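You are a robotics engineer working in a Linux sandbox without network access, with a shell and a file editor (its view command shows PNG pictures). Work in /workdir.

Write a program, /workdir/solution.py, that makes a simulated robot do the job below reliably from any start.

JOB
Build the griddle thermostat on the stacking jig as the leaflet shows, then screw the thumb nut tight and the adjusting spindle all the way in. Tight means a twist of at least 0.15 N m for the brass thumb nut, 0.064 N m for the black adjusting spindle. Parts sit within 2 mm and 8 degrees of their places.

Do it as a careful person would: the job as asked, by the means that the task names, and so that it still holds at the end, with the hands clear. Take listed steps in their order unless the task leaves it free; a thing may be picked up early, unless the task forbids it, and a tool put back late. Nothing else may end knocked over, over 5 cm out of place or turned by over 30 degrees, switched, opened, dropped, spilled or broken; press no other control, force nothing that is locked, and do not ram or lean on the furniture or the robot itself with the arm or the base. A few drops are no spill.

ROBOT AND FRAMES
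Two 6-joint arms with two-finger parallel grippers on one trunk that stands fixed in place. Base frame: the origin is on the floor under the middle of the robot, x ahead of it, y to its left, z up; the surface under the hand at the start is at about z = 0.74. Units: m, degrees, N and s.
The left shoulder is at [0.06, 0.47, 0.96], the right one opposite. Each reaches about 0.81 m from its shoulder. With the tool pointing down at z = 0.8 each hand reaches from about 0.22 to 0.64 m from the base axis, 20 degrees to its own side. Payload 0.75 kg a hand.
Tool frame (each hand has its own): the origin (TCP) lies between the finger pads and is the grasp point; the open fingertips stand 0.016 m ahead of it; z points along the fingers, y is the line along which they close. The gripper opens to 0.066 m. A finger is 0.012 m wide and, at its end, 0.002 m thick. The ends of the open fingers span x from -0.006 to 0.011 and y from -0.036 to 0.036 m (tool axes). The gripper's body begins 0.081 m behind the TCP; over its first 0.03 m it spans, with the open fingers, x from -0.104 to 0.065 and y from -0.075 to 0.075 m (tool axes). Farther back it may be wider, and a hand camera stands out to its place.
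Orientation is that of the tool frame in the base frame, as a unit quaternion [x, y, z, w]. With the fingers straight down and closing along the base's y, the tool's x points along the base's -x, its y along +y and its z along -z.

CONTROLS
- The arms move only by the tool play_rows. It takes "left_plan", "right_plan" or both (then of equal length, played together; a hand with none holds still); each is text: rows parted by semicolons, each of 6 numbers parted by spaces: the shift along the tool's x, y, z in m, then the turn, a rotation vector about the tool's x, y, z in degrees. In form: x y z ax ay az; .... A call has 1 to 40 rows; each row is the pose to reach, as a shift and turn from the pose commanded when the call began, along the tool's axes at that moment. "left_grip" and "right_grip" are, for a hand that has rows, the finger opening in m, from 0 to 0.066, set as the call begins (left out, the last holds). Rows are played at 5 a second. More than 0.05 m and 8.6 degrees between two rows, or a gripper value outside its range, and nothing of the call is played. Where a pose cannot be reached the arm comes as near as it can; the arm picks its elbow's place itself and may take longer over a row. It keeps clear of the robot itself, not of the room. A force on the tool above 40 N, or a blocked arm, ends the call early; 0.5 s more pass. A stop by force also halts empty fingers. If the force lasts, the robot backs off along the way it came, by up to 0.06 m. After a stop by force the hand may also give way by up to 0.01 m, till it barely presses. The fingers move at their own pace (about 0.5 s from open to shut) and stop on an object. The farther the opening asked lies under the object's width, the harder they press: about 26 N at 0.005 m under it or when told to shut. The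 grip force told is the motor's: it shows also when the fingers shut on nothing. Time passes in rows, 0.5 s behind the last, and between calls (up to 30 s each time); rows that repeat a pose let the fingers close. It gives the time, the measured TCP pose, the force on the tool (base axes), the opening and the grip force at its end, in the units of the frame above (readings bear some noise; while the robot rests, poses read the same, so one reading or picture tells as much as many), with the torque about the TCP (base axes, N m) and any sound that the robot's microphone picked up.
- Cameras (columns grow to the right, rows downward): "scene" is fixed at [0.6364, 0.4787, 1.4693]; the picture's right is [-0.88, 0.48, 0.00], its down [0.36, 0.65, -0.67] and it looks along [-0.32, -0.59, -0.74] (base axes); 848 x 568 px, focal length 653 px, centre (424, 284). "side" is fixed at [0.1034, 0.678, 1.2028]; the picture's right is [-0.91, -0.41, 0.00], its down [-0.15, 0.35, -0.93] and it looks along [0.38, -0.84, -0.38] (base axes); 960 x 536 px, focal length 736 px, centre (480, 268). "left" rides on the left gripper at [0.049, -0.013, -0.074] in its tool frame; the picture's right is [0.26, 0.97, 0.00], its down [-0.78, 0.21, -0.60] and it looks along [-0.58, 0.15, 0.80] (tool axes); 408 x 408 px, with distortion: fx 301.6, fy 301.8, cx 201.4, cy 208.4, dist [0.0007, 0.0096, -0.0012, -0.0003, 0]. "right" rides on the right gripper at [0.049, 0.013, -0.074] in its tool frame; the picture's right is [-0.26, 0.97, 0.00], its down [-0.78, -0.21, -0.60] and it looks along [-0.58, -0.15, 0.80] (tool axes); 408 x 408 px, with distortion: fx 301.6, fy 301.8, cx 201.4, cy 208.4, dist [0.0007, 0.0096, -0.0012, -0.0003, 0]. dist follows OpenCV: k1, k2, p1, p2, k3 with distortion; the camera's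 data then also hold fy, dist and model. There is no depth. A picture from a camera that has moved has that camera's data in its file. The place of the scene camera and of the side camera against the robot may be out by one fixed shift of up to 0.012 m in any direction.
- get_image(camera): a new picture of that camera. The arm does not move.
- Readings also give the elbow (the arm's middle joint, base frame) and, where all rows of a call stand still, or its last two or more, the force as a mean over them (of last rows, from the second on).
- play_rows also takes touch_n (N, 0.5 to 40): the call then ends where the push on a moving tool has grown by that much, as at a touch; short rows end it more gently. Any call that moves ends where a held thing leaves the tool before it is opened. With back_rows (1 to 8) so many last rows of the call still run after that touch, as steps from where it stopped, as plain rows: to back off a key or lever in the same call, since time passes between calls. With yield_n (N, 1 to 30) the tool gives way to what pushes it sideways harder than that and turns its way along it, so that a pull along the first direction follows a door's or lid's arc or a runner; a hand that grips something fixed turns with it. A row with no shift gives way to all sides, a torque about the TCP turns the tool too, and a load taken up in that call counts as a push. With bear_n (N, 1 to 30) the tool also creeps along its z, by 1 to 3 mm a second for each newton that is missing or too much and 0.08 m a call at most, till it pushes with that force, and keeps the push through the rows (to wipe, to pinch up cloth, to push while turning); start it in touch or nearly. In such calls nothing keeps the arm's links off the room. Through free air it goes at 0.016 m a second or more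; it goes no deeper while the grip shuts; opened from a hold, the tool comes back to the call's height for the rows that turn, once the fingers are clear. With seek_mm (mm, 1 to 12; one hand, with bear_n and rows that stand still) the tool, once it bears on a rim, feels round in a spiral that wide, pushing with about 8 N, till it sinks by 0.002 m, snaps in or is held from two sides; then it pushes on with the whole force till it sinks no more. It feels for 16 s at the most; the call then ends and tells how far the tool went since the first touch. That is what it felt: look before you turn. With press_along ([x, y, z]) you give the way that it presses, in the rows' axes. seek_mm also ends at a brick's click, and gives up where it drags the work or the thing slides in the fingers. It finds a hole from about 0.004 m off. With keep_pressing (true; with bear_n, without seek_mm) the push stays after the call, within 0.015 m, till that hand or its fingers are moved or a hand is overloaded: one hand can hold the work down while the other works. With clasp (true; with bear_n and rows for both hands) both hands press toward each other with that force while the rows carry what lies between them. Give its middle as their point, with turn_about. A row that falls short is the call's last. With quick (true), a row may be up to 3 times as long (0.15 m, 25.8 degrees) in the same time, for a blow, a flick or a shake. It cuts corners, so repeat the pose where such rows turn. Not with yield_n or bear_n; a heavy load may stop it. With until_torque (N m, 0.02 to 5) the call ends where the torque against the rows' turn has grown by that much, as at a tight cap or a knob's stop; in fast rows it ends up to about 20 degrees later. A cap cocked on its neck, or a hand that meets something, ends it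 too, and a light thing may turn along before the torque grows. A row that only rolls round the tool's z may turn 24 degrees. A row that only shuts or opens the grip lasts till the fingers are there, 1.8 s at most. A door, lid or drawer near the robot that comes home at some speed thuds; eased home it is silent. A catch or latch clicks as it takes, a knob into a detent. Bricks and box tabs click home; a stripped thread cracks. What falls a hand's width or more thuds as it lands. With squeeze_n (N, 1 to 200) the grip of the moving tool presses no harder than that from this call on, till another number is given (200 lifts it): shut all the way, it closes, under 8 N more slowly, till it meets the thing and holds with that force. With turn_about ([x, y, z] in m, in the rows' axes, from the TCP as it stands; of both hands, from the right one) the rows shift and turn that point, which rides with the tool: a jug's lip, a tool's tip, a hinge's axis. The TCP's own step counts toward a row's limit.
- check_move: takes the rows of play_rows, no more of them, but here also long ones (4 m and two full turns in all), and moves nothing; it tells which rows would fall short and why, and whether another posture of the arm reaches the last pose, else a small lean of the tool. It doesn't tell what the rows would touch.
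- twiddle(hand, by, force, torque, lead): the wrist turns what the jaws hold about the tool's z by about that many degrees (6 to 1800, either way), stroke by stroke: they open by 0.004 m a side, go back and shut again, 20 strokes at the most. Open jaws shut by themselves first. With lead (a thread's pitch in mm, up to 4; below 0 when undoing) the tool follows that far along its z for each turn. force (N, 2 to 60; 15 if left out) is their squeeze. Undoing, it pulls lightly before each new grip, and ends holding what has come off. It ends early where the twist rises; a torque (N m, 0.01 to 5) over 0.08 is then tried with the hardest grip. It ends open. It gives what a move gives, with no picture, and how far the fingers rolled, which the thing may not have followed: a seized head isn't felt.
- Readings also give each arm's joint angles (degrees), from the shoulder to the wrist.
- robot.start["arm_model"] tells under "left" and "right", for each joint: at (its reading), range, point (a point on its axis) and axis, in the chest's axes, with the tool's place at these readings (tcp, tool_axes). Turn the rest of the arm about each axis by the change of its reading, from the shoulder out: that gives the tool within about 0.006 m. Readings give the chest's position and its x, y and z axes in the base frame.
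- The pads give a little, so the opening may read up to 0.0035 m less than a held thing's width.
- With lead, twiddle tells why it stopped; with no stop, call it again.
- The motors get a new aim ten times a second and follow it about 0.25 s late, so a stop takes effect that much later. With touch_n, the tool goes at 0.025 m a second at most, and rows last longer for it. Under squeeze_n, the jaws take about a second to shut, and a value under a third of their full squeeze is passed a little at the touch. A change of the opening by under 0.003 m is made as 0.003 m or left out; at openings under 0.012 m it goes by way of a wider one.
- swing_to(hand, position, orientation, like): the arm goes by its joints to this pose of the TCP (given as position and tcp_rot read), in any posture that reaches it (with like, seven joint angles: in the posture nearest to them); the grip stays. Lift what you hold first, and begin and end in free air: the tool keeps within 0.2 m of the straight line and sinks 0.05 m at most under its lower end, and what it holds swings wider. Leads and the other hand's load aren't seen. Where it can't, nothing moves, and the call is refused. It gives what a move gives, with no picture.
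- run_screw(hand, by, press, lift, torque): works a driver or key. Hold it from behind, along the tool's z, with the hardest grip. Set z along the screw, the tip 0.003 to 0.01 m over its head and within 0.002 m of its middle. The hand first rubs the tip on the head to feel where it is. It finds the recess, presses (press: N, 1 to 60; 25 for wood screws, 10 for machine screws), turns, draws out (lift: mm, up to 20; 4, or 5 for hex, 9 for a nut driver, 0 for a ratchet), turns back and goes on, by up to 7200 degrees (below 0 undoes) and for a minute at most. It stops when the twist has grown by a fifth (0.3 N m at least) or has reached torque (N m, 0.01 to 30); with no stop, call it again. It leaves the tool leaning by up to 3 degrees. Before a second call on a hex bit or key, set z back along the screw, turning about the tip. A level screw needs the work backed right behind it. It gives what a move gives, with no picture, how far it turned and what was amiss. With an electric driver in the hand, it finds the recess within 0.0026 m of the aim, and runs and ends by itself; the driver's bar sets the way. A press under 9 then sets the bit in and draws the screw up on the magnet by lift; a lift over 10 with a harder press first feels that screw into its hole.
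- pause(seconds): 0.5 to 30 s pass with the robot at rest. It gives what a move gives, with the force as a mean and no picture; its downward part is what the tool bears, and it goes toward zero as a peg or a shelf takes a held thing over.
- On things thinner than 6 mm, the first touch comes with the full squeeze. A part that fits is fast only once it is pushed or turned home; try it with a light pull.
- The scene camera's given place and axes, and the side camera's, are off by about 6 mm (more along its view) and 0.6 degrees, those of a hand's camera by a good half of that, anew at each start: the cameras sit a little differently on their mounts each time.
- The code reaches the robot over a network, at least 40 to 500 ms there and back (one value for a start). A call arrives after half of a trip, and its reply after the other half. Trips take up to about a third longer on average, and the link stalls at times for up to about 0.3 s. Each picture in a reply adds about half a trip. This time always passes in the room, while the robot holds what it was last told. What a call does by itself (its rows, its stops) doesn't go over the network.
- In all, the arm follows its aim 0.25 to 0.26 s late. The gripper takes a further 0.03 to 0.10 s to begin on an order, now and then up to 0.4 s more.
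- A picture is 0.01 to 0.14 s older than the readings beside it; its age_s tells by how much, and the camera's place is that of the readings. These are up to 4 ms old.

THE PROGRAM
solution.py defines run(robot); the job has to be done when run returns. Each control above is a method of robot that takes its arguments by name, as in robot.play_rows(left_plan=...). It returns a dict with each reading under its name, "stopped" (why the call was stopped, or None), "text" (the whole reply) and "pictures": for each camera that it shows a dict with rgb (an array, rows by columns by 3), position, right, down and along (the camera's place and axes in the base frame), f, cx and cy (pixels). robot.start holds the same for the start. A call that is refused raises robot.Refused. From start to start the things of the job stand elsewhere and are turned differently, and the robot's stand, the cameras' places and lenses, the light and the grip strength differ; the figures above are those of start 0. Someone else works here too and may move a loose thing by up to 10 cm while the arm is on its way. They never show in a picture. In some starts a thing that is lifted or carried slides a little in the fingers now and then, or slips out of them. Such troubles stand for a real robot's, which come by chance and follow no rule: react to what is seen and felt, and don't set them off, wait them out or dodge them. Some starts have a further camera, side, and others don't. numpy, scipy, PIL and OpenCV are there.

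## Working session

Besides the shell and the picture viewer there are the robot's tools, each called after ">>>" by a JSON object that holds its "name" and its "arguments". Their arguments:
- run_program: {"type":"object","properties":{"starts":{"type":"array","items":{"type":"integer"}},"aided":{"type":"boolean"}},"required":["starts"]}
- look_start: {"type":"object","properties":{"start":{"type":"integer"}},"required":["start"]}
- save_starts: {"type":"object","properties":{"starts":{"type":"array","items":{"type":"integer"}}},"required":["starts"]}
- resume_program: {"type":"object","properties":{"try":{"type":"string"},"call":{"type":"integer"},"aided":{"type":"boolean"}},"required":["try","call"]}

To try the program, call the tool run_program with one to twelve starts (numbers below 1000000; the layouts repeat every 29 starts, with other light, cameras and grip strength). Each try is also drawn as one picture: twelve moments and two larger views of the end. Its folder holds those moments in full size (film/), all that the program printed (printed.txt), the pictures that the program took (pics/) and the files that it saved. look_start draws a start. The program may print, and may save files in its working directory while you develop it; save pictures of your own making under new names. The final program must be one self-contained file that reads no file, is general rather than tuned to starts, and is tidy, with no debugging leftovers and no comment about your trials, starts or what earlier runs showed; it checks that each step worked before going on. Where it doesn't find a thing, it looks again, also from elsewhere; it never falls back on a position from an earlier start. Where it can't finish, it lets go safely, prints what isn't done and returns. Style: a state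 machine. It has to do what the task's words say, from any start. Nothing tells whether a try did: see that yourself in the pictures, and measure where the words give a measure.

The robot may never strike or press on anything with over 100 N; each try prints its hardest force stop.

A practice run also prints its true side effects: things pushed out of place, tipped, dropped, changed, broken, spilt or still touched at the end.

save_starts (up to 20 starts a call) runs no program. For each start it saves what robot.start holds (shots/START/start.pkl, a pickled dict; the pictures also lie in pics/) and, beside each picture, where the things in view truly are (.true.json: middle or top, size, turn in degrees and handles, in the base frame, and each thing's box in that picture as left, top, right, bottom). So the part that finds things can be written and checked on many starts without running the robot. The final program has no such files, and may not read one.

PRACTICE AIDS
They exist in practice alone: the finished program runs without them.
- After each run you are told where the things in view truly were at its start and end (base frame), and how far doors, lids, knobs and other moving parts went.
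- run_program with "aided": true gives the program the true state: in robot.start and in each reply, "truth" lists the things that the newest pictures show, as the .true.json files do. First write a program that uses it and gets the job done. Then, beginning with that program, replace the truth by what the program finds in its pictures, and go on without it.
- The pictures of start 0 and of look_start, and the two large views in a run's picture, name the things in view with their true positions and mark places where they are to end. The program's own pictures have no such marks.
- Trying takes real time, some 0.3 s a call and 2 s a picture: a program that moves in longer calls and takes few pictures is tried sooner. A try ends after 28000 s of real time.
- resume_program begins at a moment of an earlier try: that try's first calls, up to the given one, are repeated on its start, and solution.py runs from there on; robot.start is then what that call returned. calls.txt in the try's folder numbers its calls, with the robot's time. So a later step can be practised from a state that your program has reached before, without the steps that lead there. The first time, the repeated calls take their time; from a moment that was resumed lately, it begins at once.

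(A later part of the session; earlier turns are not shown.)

View /workdir/v/m1.png

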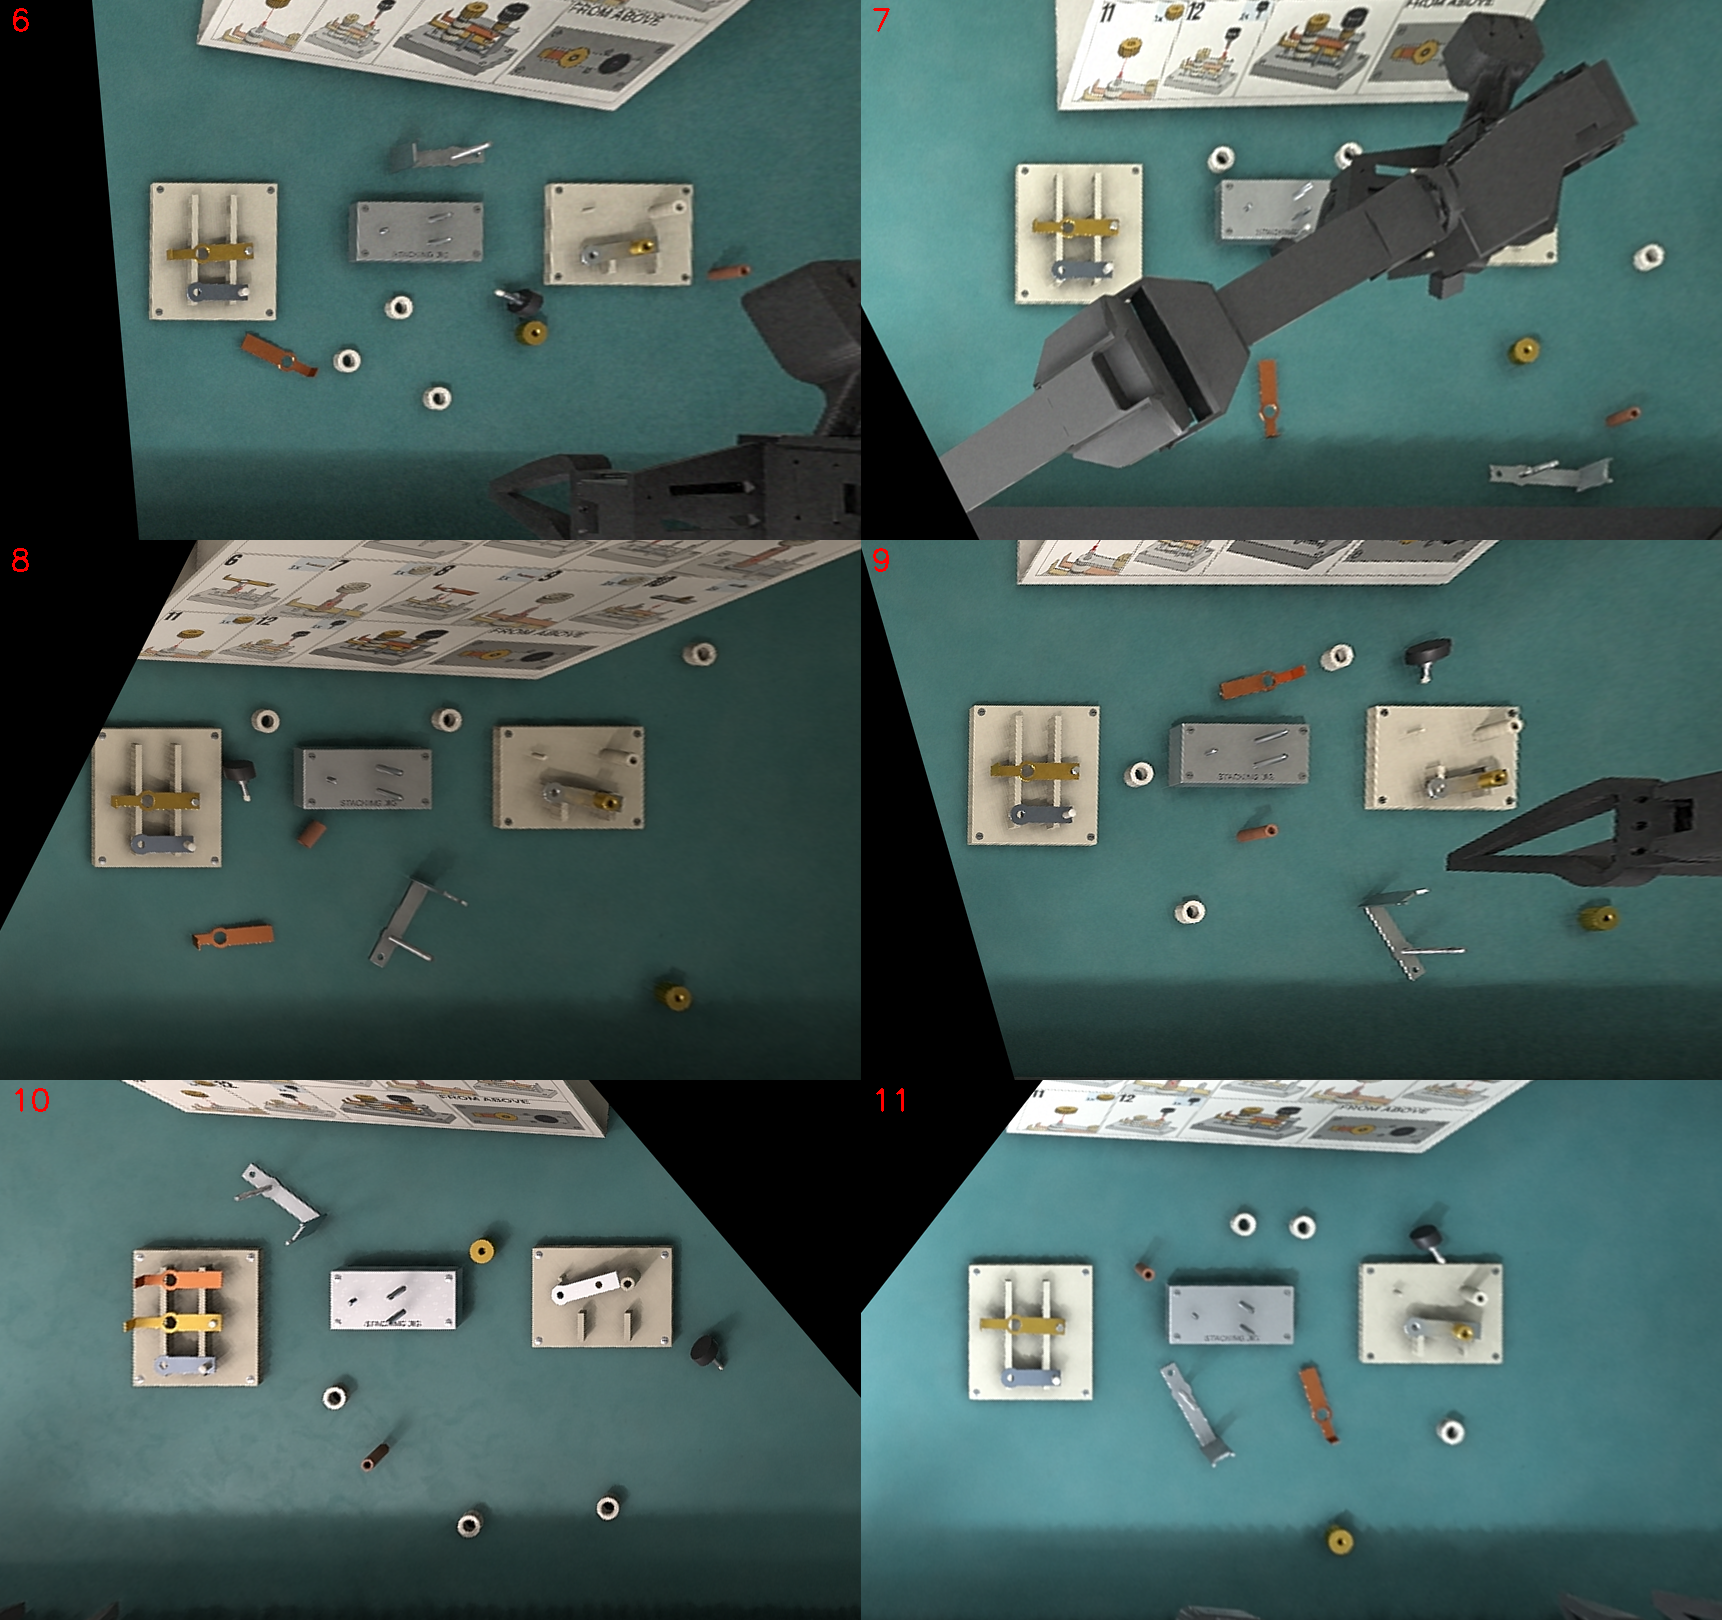

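View /workdir/v/m2.png

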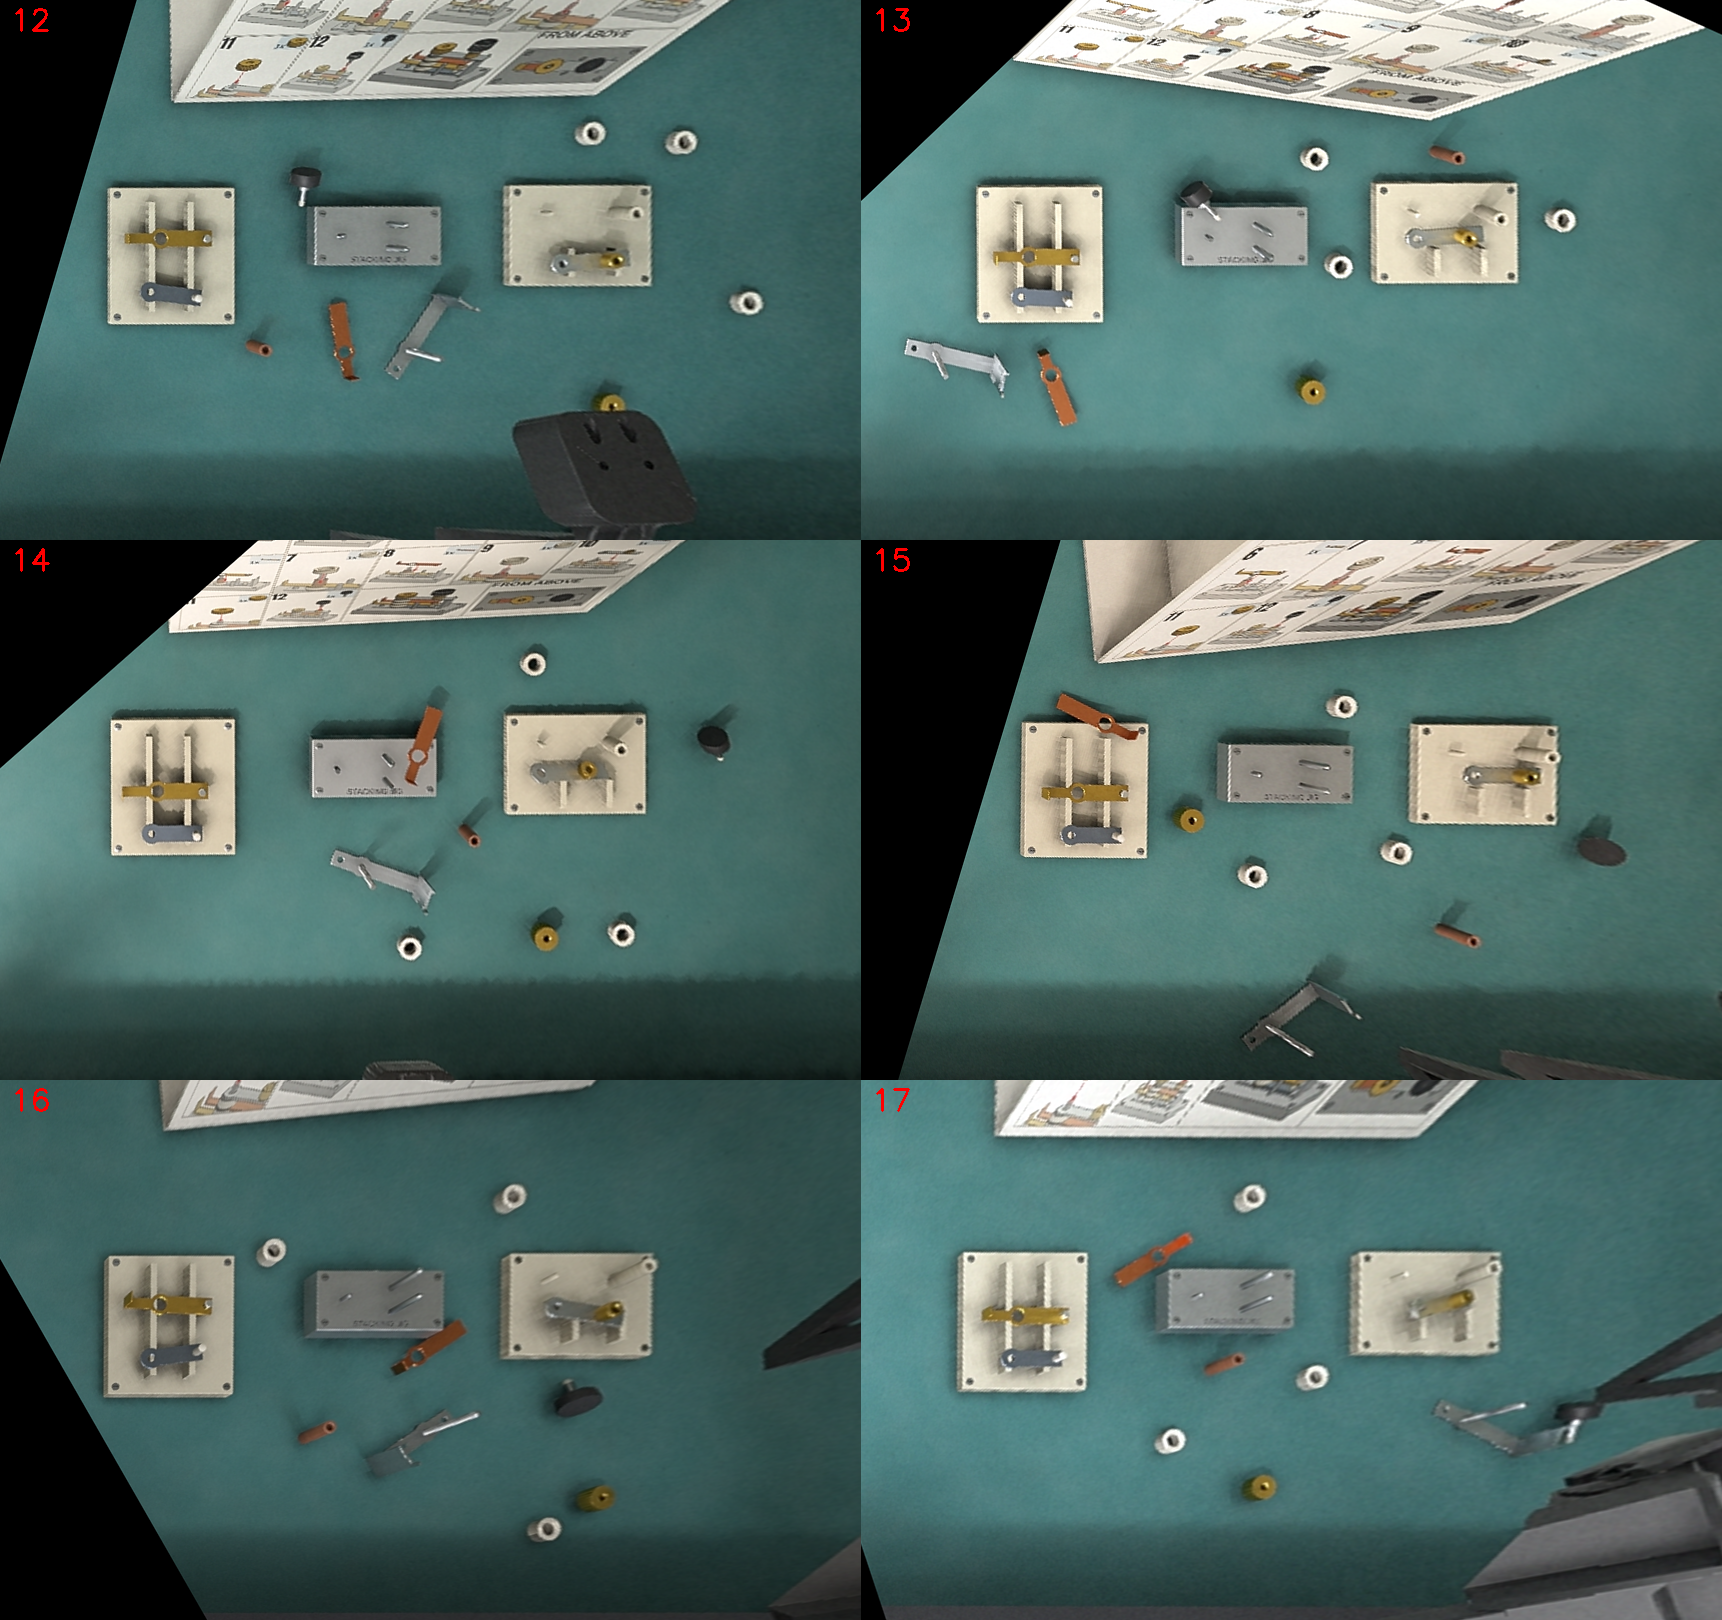

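View /workdir/v/m3.png

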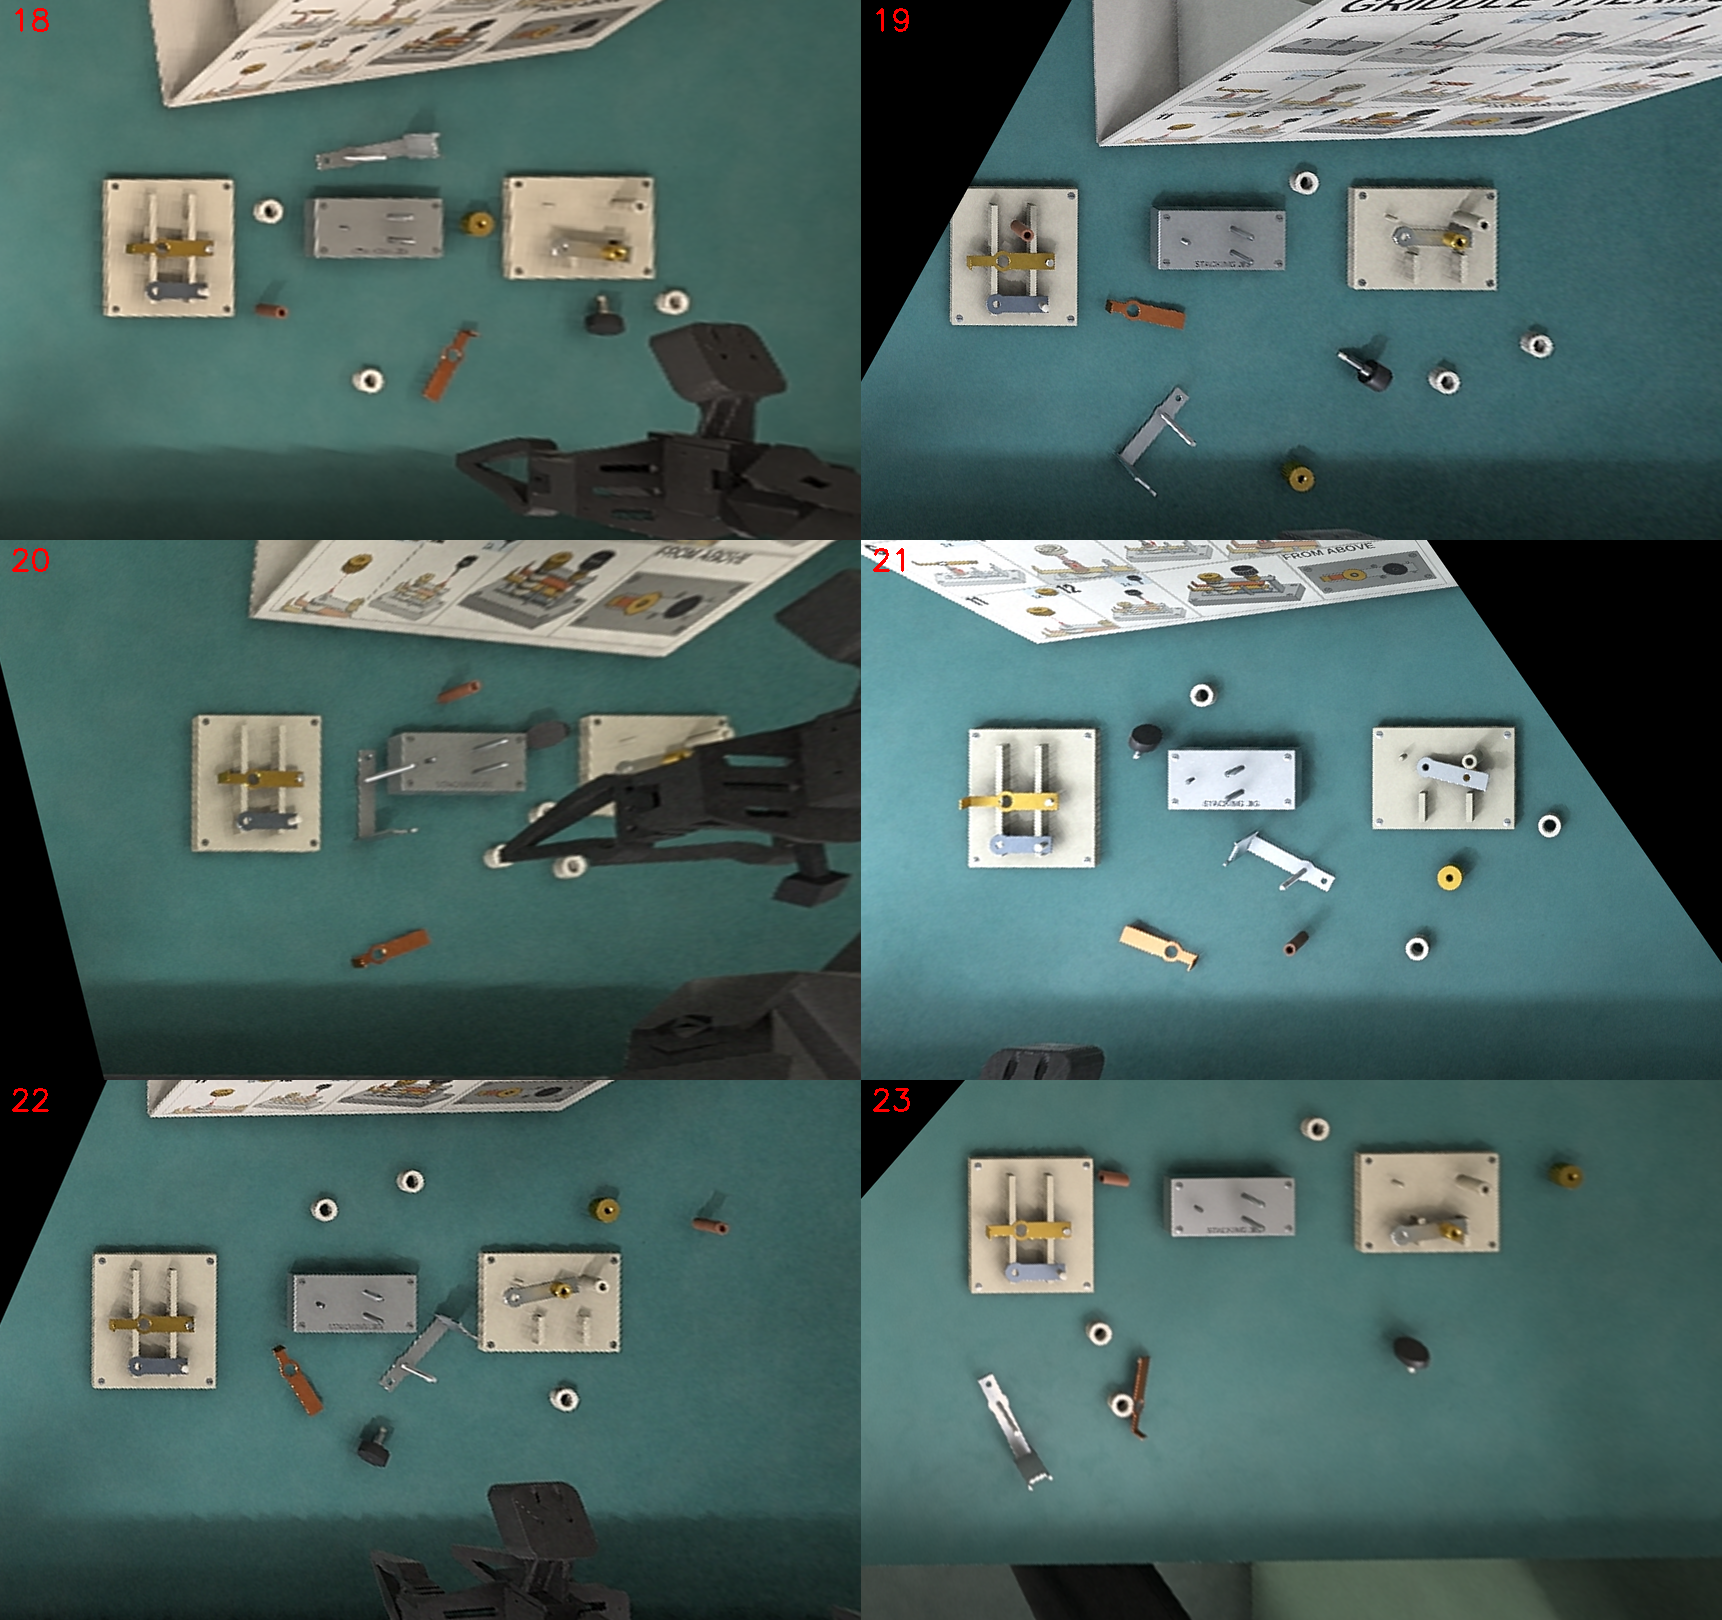

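View /workdir/v/m4.png

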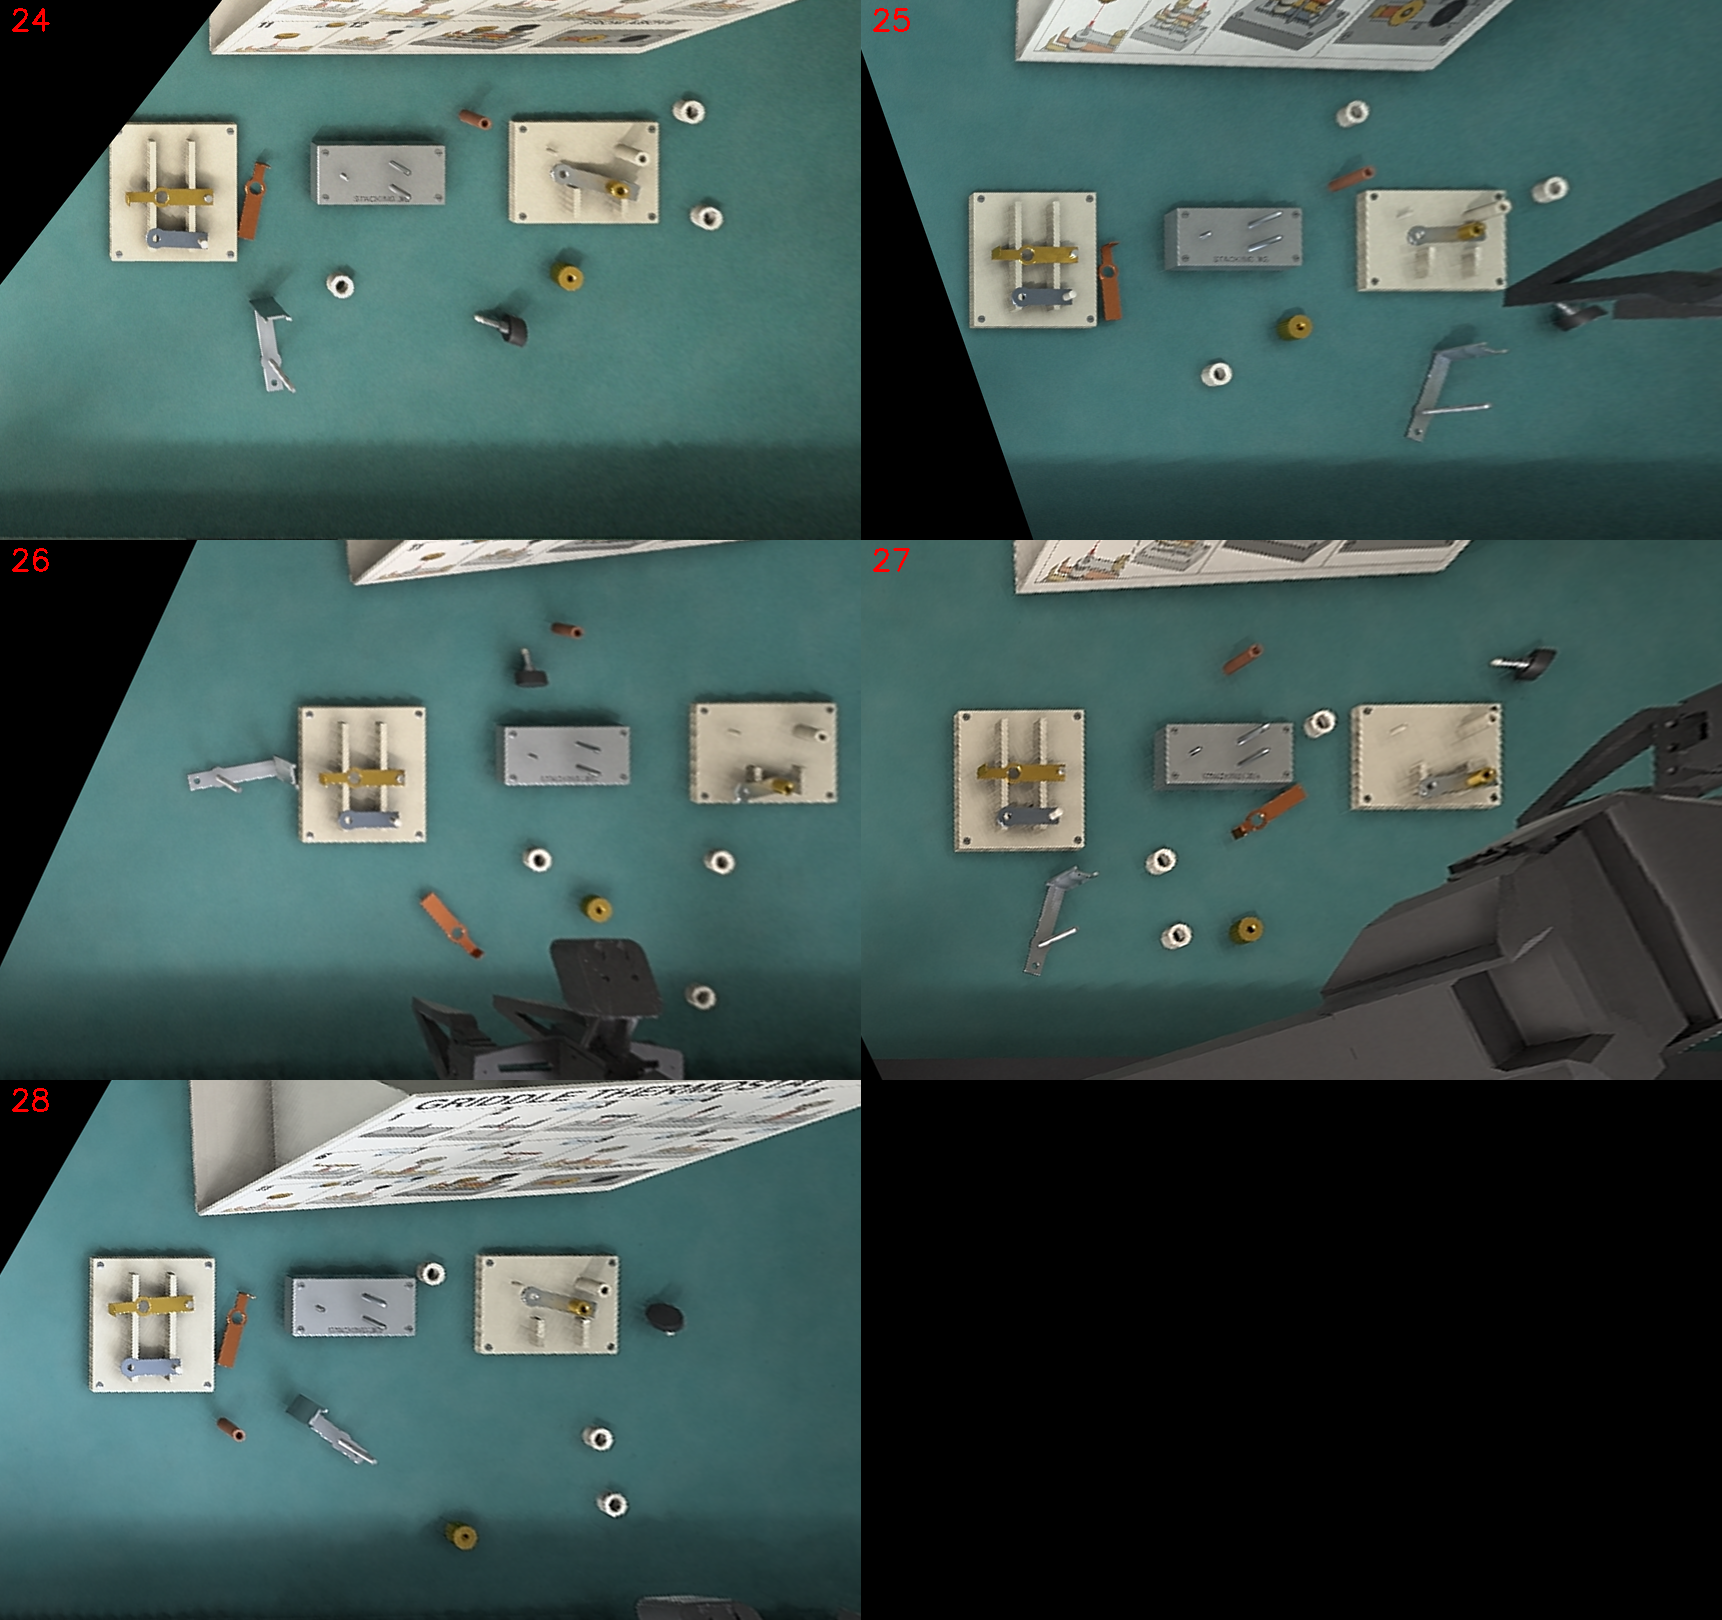

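```bash
cd /workdir; cat > solution.py <<'E'
import numpy as np, cv2, os, sys, time
from scipy.spatial.transform import Rotation as Rot

CAM={'left':(np.array([0.049,-0.013,-0.074]),np.array([[0.26,0.97,0],[-0.78,0.21,-0.6],[-0.58,0.15,0.8]]).T),
     'right':(np.array([0.049,0.013,-0.074]),np.array([[-0.26,0.97,0],[-0.78,-0.21,-0.6],[-0.58,-0.15,0.8]]).T)}
class Arm:
    def __init__(s,robot,h):
        s.r=robot;s.h=h;s.upd(robot.start);s.cp=s.p.copy();s.cR=s.R.copy()
    def upd(s,o):
        s.o=o;s.p=np.array(o[s.h+'_position']);s.R=Rot.from_quat(o[s.h+'_tcp_rot']).as_matrix()
    def go(s,p,R,grip=None,step=0.03,**kw):
        d=s.cR.T@(p-s.cp); w=Rot.from_matrix(s.cR.T@R).as_rotvec(degrees=True)
        n=int(max(1,np.ceil(np.linalg.norm(d)/step),np.ceil(np.linalg.norm(w)/8)))
        rows=';'.join(' '.join('%.5f'%v for v in np.r_[d,w]*(i+1)/n) for i in range(n))
        a={s.h+'_plan':rows}
        if grip is not None:a[s.h+'_grip']=grip
        o=s.r.play_rows(**a,**kw);s.upd(o);s.cp=p.copy();s.cR=R.copy()
        print('go',s.h,p.round(4),'err',((s.p-p)*1000).round(1),Rot.from_matrix(s.R@R.T).as_rotvec(degrees=True).round(2),o['stopped'],list(o['pictures']))
        return o
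    def look(s,cp,target,up=np.array([0,0,1.])):
        a=target-cp;a/=np.linalg.norm(a)
        d=up-a*(up@a);d/=np.linalg.norm(d);r=np.cross(d,a)
        Rc=np.stack([r,d,a],1);u,_,vt=np.linalg.svd(CAM[s.h][1]);R=Rc@(u@vt).T
        return cp-R@CAM[s.h][0],R
def run(robot):
    print(os.getcwd(),os.listdir('.'),os.path.exists('/workdir/shots'),sys.version)
    L=Arm(robot,'left');Rr=Arm(robot,'right')
    Rr.go(np.array([0.35,-0.35,1.0]),Rr.cR)
    n=np.array([-0.85,0,0.52]);u=np.array([0.52,0,0.85])
    c=np.array([0.695,0.025,0.873])
    first=True
    for k,(dy,du) in enumerate([(0.14,0.06),(0.05,0.06),(-0.05,0.06),(-0.14,0.06),(-0.14,-0.02),(-0.05,-0.02),(0.05,-0.02),(0.14,-0.02),(0.14,-0.09),(0.05,-0.09),(-0.05,-0.09),(-0.14,-0.09)]):
        t=c+np.array([0,dy,0])+u*du
        p,R=L.look(t+n*0.15,t)
        o=L.go(p,R,grip=0.066)
        if first: print(o['text']);first=False
        o=robot.get_image(camera='left')
        if k==0:print(o.keys(),o['text'])
E
```

```text
(no output)
```

>>> {"name": "run_program", "arguments": {"starts": [0]}}

```text
start 0: the program ran to its end; ended at 19 s after 25 calls; force stops 0; side effects: none; picture: runs/003_start0/film.png
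truly, at the start (base frame, m): stud bracket middle [0.36, -0.109, 0.762], turned -14.0 degrees; grey bimetal strip middle [0.43, 0.177, 0.762], turned -90.0 degrees; brown ceramic tube middle [0.395, -0.013, 0.753], turned -175.0 degrees; white ceramic ring middle [0.549, -0.11, 0.744], turned 30.0 degrees; brass contact spring middle [0.472, 0.184, 0.762], turned -90.0 degrees; white ceramic ring middle [0.366, -0.159, 0.744], turned 169.0 degrees; copper contact spring middle [0.319, 0.043, 0.746], turned 100.0 degrees; white ceramic ring middle [0.384, -0.309, 0.744], turned -8.0 degrees; steel top bridge middle [0.456, -0.235, 0.763], turned -88.0 degrees; brass thumb nut middle [0.587, -0.242, 0.746], turned -34.0 degrees; black adjusting spindle middle [0.528, 0.043, 0.749], turned 97.0 degrees; leaflet middle [0.712, 0.025, 0.873], turned -89.0 degrees
truly, at the end (base frame, m): stud bracket middle [0.36, -0.109, 0.762], turned -14.0 degrees; grey bimetal strip middle [0.43, 0.177, 0.762], turned -90.0 degrees; brown ceramic tube middle [0.395, -0.013, 0.753], turned -175.0 degrees; white ceramic ring middle [0.549, -0.11, 0.744], turned 30.0 degrees; brass contact spring middle [0.472, 0.184, 0.762], turned -90.0 degrees; white ceramic ring middle [0.366, -0.159, 0.744], turned 169.0 degrees; copper contact spring middle [0.319, 0.043, 0.746], turned 100.0 degrees; white ceramic ring middle [0.384, -0.309, 0.744], turned -8.0 degrees; steel top bridge middle [0.456, -0.235, 0.763], turned -88.0 degrees; brass thumb nut middle [0.587, -0.242, 0.746], turned -34.0 degrees; black adjusting spindle middle [0.528, 0.043, 0.749], turned 97.0 degrees; leaflet middle [0.712, 0.025, 0.873], turned -89.0 degrees; box of thumb nuts middle [0.88, 0.259, 0.765],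 turned -92.0 degrees; box of bimetal strips middle [0.873, 0.347, 0.765], turned -90.0 degrees
/workdir/runs/003_start0 ['.link', 'solution.py', 'printed.txt', 'pics'] True 3.13.15 (main, Aug  5 2026, 12:25:43) [GCC 15.3.0]
go right [ 0.35 -0.35  1.  ] err [ 0.8  2.  -2.3] [ 0.46 -0.   -0.23] None []
go left [0.6733 0.1651 0.9522] err [-76.9  -7.5   5.7] [-0.59  5.45  3.24] None []
t: 4.4
left_position: [0.5964, 0.1576, 0.9579]
left_tcp_rot: [0.1, 0.985, 0.02, 0.141]
left_ft_force: [-3.1, 1.7, -0.3]
left_torque: [-0.01, 0.07, 0.04]
left_opening: 0.066
left_gripper_force: 0.0
left_joint angles: [33.2, 57.1, 0.0, 18.0, -9.4, 91.4, 20.3]
left_elbow: [0.298, 0.3141, 1.0731]
left hand out of reach, approached as far as the arm can: row 10 (row 10: the arm is stretched; short by 0.017 m and 1.0 degrees)
right_position: [0.3503, -0.3483, 0.9975]
right_tcp_rot: [-0.002, 1.0, -0.003, -0.008]
right_ft_force: [4.9, 1.9, 0.8]
right_torque: [-0.07, 0.02, -0.07]
right_opening: 0.066
right_gripper_force: 0.0
right_joint angles: [22.7, -6.3, 0.0, 109.4, 0.1, 78.0, 22.5]
right_elbow: [0.0842, -0.4599, 1.265]
left joints allow a turn about the tool's z of: [190.0, -150.0]
chest position: [-0.0001, -0.0003, 0.9601]
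chest axes: [[1.0, 0.0, 0.0], [0.0, 1.0, 0.0], [0.0, 0.0, 1.0]]
dict_keys(['stopped', 'text', 'taken', 'pictures']) taken
go left [0.6733 0.0751 0.9522] err [-75.5  82.5  10.7] [-0.9   4.89  3.28] None []
go left [ 0.6733 -0.0249  0.9522] err [-76.1 182.3   7.4] [-0.64  5.22  3.34] None []
go left [ 0.6733 -0.1149  0.9522] err [-75.7 272.7   7.6] [-0.64  5.22  3.34] None []
go left [ 0.6317 -0.1149  0.8842] err [-84.7 269.   -3.8] [0.27 6.26 3.06] None []
go left [ 0.6317 -0.0249  0.8842] err [-8.840e+01  2.668e+02  1.000e-01] [-0.24  5.62  3.42] None []
go left [0.6317 0.0751 0.8842] err [-94.5 265.8   1.3] [-0.8   5.7   3.31] None []
go left [0.6317 0.1651 0.8842] err [-96.6 265.5  -0.4] [-1.14  5.74  3.25] None []
go left [0.5953 0.1651 0.8247] err [-101.7  262.9    7. ] [-1.14  5.52  3.13] None []
go left [0.5953 0.0751 0.8247] err [-100.6  264.6   12.7] [-1.03  5.16  2.91] None []
go left [ 0.5953 -0.0249  0.8247] err [-95.5 264.7  15.3] [-0.81  5.13  2.95] None []
go left [ 0.5953 -0.1149  0.8247] err [-88.4 265.1  15.3] [-0.45  5.08  2.9 ] None []
```

```bash
cd /workdir; cat > /tmp/a.py <<'E'
import pickle, numpy as np
for i in range(0,40):
    s=pickle.load(open(f'shots/{i}/start.pkl','rb'))
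    m=s['arm_model']
    P=np.array(m['right']['point']);
    print(i,m['left']['point'][1],m['right']['point'][1],np.linalg.norm(P[3]-P[1]).round(4),np.linalg.norm(P[5]-P[3]).round(4),np.linalg.norm(np.array(m['right']['tcp'])-P[5]).round(4), m['right']['range'][3])
E
python3 /tmp/a.py; ls runs/003_start0 runs/003_start0/pics; cat runs/003_start0/calls.txt | head -30
```

```text
0 [0.06, 0.47, 0.0] [0.06, -0.47, 0.0] 0.3059 0.3001 0.1997 [2.0, 178.0]
1 [0.06, 0.47, 0.0] [0.06, -0.47, 0.0] 0.3059 0.3 0.1997 [2.0, 178.0]
2 [0.06, 0.47, 0.0] [0.06, -0.47, 0.0] 0.3058 0.3 0.1997 [2.0, 178.0]
3 [0.06, 0.47, 0.0] [0.06, -0.47, 0.0] 0.3058 0.3 0.1997 [2.0, 178.0]
4 [0.06, 0.47, 0.0] [0.06, -0.47, 0.0] 0.3059 0.3 0.1997 [2.0, 178.0]
5 [0.06, 0.47, 0.0] [0.06, -0.47, 0.0] 0.3058 0.3 0.1997 [2.0, 178.0]
6 [0.06, 0.47, 0.0] [0.06, -0.47, 0.0] 0.3058 0.3 0.1997 [2.0, 178.0]
7 [0.06, 0.47, 0.0] [0.06, -0.47, 0.0] 0.3059 0.3 0.1998 [2.0, 178.0]
8 [0.06, 0.47, 0.0] [0.06, -0.47, 0.0] 0.3059 0.2999 0.1998 [2.0, 178.0]
9 [0.06, 0.47, 0.0] [0.06, -0.47, 0.0] 0.3059 0.3 0.1997 [2.0, 178.0]
10 [0.06, 0.47, 0.0] [0.06, -0.47, 0.0] 0.3059 0.3 0.1997 [2.0, 178.0]
11 [0.06, 0.47, 0.0] [0.06, -0.47, 0.0] 0.3059 0.3 0.1998 [2.0, 178.0]
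12 [0.06, 0.47, 0.0] [0.06, -0.47, 0.0] 0.3059 0.3 0.1997 [2.0, 178.0]
13 [0.06, 0.47, 0.0] [0.06, -0.47, 0.0] 0.3058 0.3 0.1997 [2.0, 178.0]
14 [0.06, 0.47, 0.0] [0.06, -0.47, 0.0] 0.3059 0.3 0.1997 [2.0, 178.0]
15 [0.06, 0.47, 0.0] [0.06, -0.47, 0.0] 0.3058 0.3 0.1997 [2.0, 178.0]
16 [0.06, 0.47, 0.0] [0.06, -0.47, 0.0] 0.3058 0.3 0.1997 [2.0, 178.0]
17 [0.06, 0.47, 0.0] [0.06, -0.47, 0.0] 0.3058 0.3 0.1997 [2.0, 178.0]
18 [0.06, 0.47, 0.0] [0.06, -0.47, 0.0] 0.3058 0.3 0.1997 [2.0, 178.0]
19 [0.06, 0.47, 0.0] [0.06, -0.47, 0.0] 0.3058 0.2999 0.1997 [2.0, 178.0]
20 [0.06, 0.47, 0.0] [0.06, -0.47, 0.0] 0.3059 0.3 0.1997 [2.0, 178.0]
21 [0.06, 0.47, 0.0] [0.06, -0.47, 0.0] 0.3059 0.3 0.1997 [2.0, 178.0]
22 [0.06, 0.47, 0.0] [0.06, -0.47, 0.0] 0.3058 0.3 0.1998 [2.0, 178.0]
23 [0.06, 0.47, 0.0] [0.06, -0.47, 0.0] 0.3058 0.3 0.1998 [2.0, 178.0]
24 [0.06, 0.47, 0.0] [0.06, -0.47, 0.0] 0.3059 0.3 0.1997 [2.0, 178.0]
25 [0.06, 0.47, 0.0] [0.06, -0.47, 0.0] 0.3059 0.3 0.1997 [2.0, 178.0]
26 [0.06, 0.47, 0.0] [0.06, -0.47, 0.0] 0.3058 0.3 0.1997 [2.0, 178.0]
27 [0.06, 0.47, 0.0] [0.06, -0.47, 0.0] 0.3059 0.3 0.1998 [2.0, 178.0]
28 [0.06, 0.47, 0.0] [0.06, -0.47, 0.0] 0.3058 0.3 0.1998 [2.0, 178.0]
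29 [0.06, 0.47, 0.0] [0.06, -0.47, 0.0] 0.3058 0.3 0.1997 [2.0, 178.0]
30 [0.06, 0.47, 0.0] [0.06, -0.47, 0.0] 0.3059 0.2999 0.1997 [2.0, 178.0]
31 [0.06, 0.47, 0.0] [0.06, -0.47, 0.0] 0.3058 0.3 0.1998 [2.0, 178.0]
32 [0.06, 0.47, 0.0] [0.06, -0.47, 0.0] 0.3059 0.3 0.1997 [2.0, 178.0]
33 [0.06, 0.47, 0.0] [0.06, -0.47, 0.0] 0.3059 0.3001 0.1997 [2.0, 178.0]
34 [0.06, 0.47, 0.0] [0.06, -0.47, 0.0] 0.3059 0.3001 0.1997 [2.0, 178.0]
35 [0.06, 0.47, 0.0] [0.06, -0.47, 0.0] 0.3059 0.3 0.1997 [2.0, 178.0]
36 [0.06, 0.47, 0.0] [0.06, -0.47, 0.0] 0.3059 0.3 0.1997 [2.0, 178.0]
37 [0.06, 0.47, 0.0] [0.06, -0.47, 0.0] 0.3058 0.3 0.1997 [2.0, 178.0]
38 [0.06, 0.47, 0.0] [0.06, -0.47, 0.0] 0.3058 0.3 0.1997 [2.0, 178.0]
39 [0.06, 0.47, 0.0] [0.06, -0.47, 0.0] 0.3059 0.3 0.1997 [2.0, 178.0]
runs/003_start0:
calls.txt
film
film.png
pics
printed.txt
solution.py

runs/003_start0/pics:
000_left.json
000_left.png
000_right.json
000_right.png
000_scene.json
000_scene.png
000_side.json
000_side.png
003_left.json
003_left.png
006_left.json
006_left.png
008_left.json
008_left.png
010_left.json
010_left.png
012_left.json
012_left.png
014_left.json
014_left.png
017_left.json
017_left.png
019_left.json
019_left.png
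021_left.json
021_left.png
023_left.json
023_left.png
026_left.json
026_left.png
028_left.json
028_left.png
1 1.8 s play_rows
2 4.4 s play_rows
3 4.5 s get_image
4 5.4 s play_rows
5 5.5 s get_image
6 6.3 s play_rows
7 6.5 s get_image
8 7.3 s play_rows
9 7.4 s get_image
10 8.8 s play_rows
11 8.9 s get_image
12 10.2 s play_rows
13 10.2 s get_image
14 11.7 s play_rows
15 11.8 s get_image
16 13.1 s play_rows
17 13.2 s get_image
18 14.4 s play_rows
19 14.5 s get_image
20 15.8 s play_rows
21 15.9 s get_image
22 17.4 s play_rows
23 17.5 s get_image
24 18.8 s play_rows
25 18.9 s get_image
```

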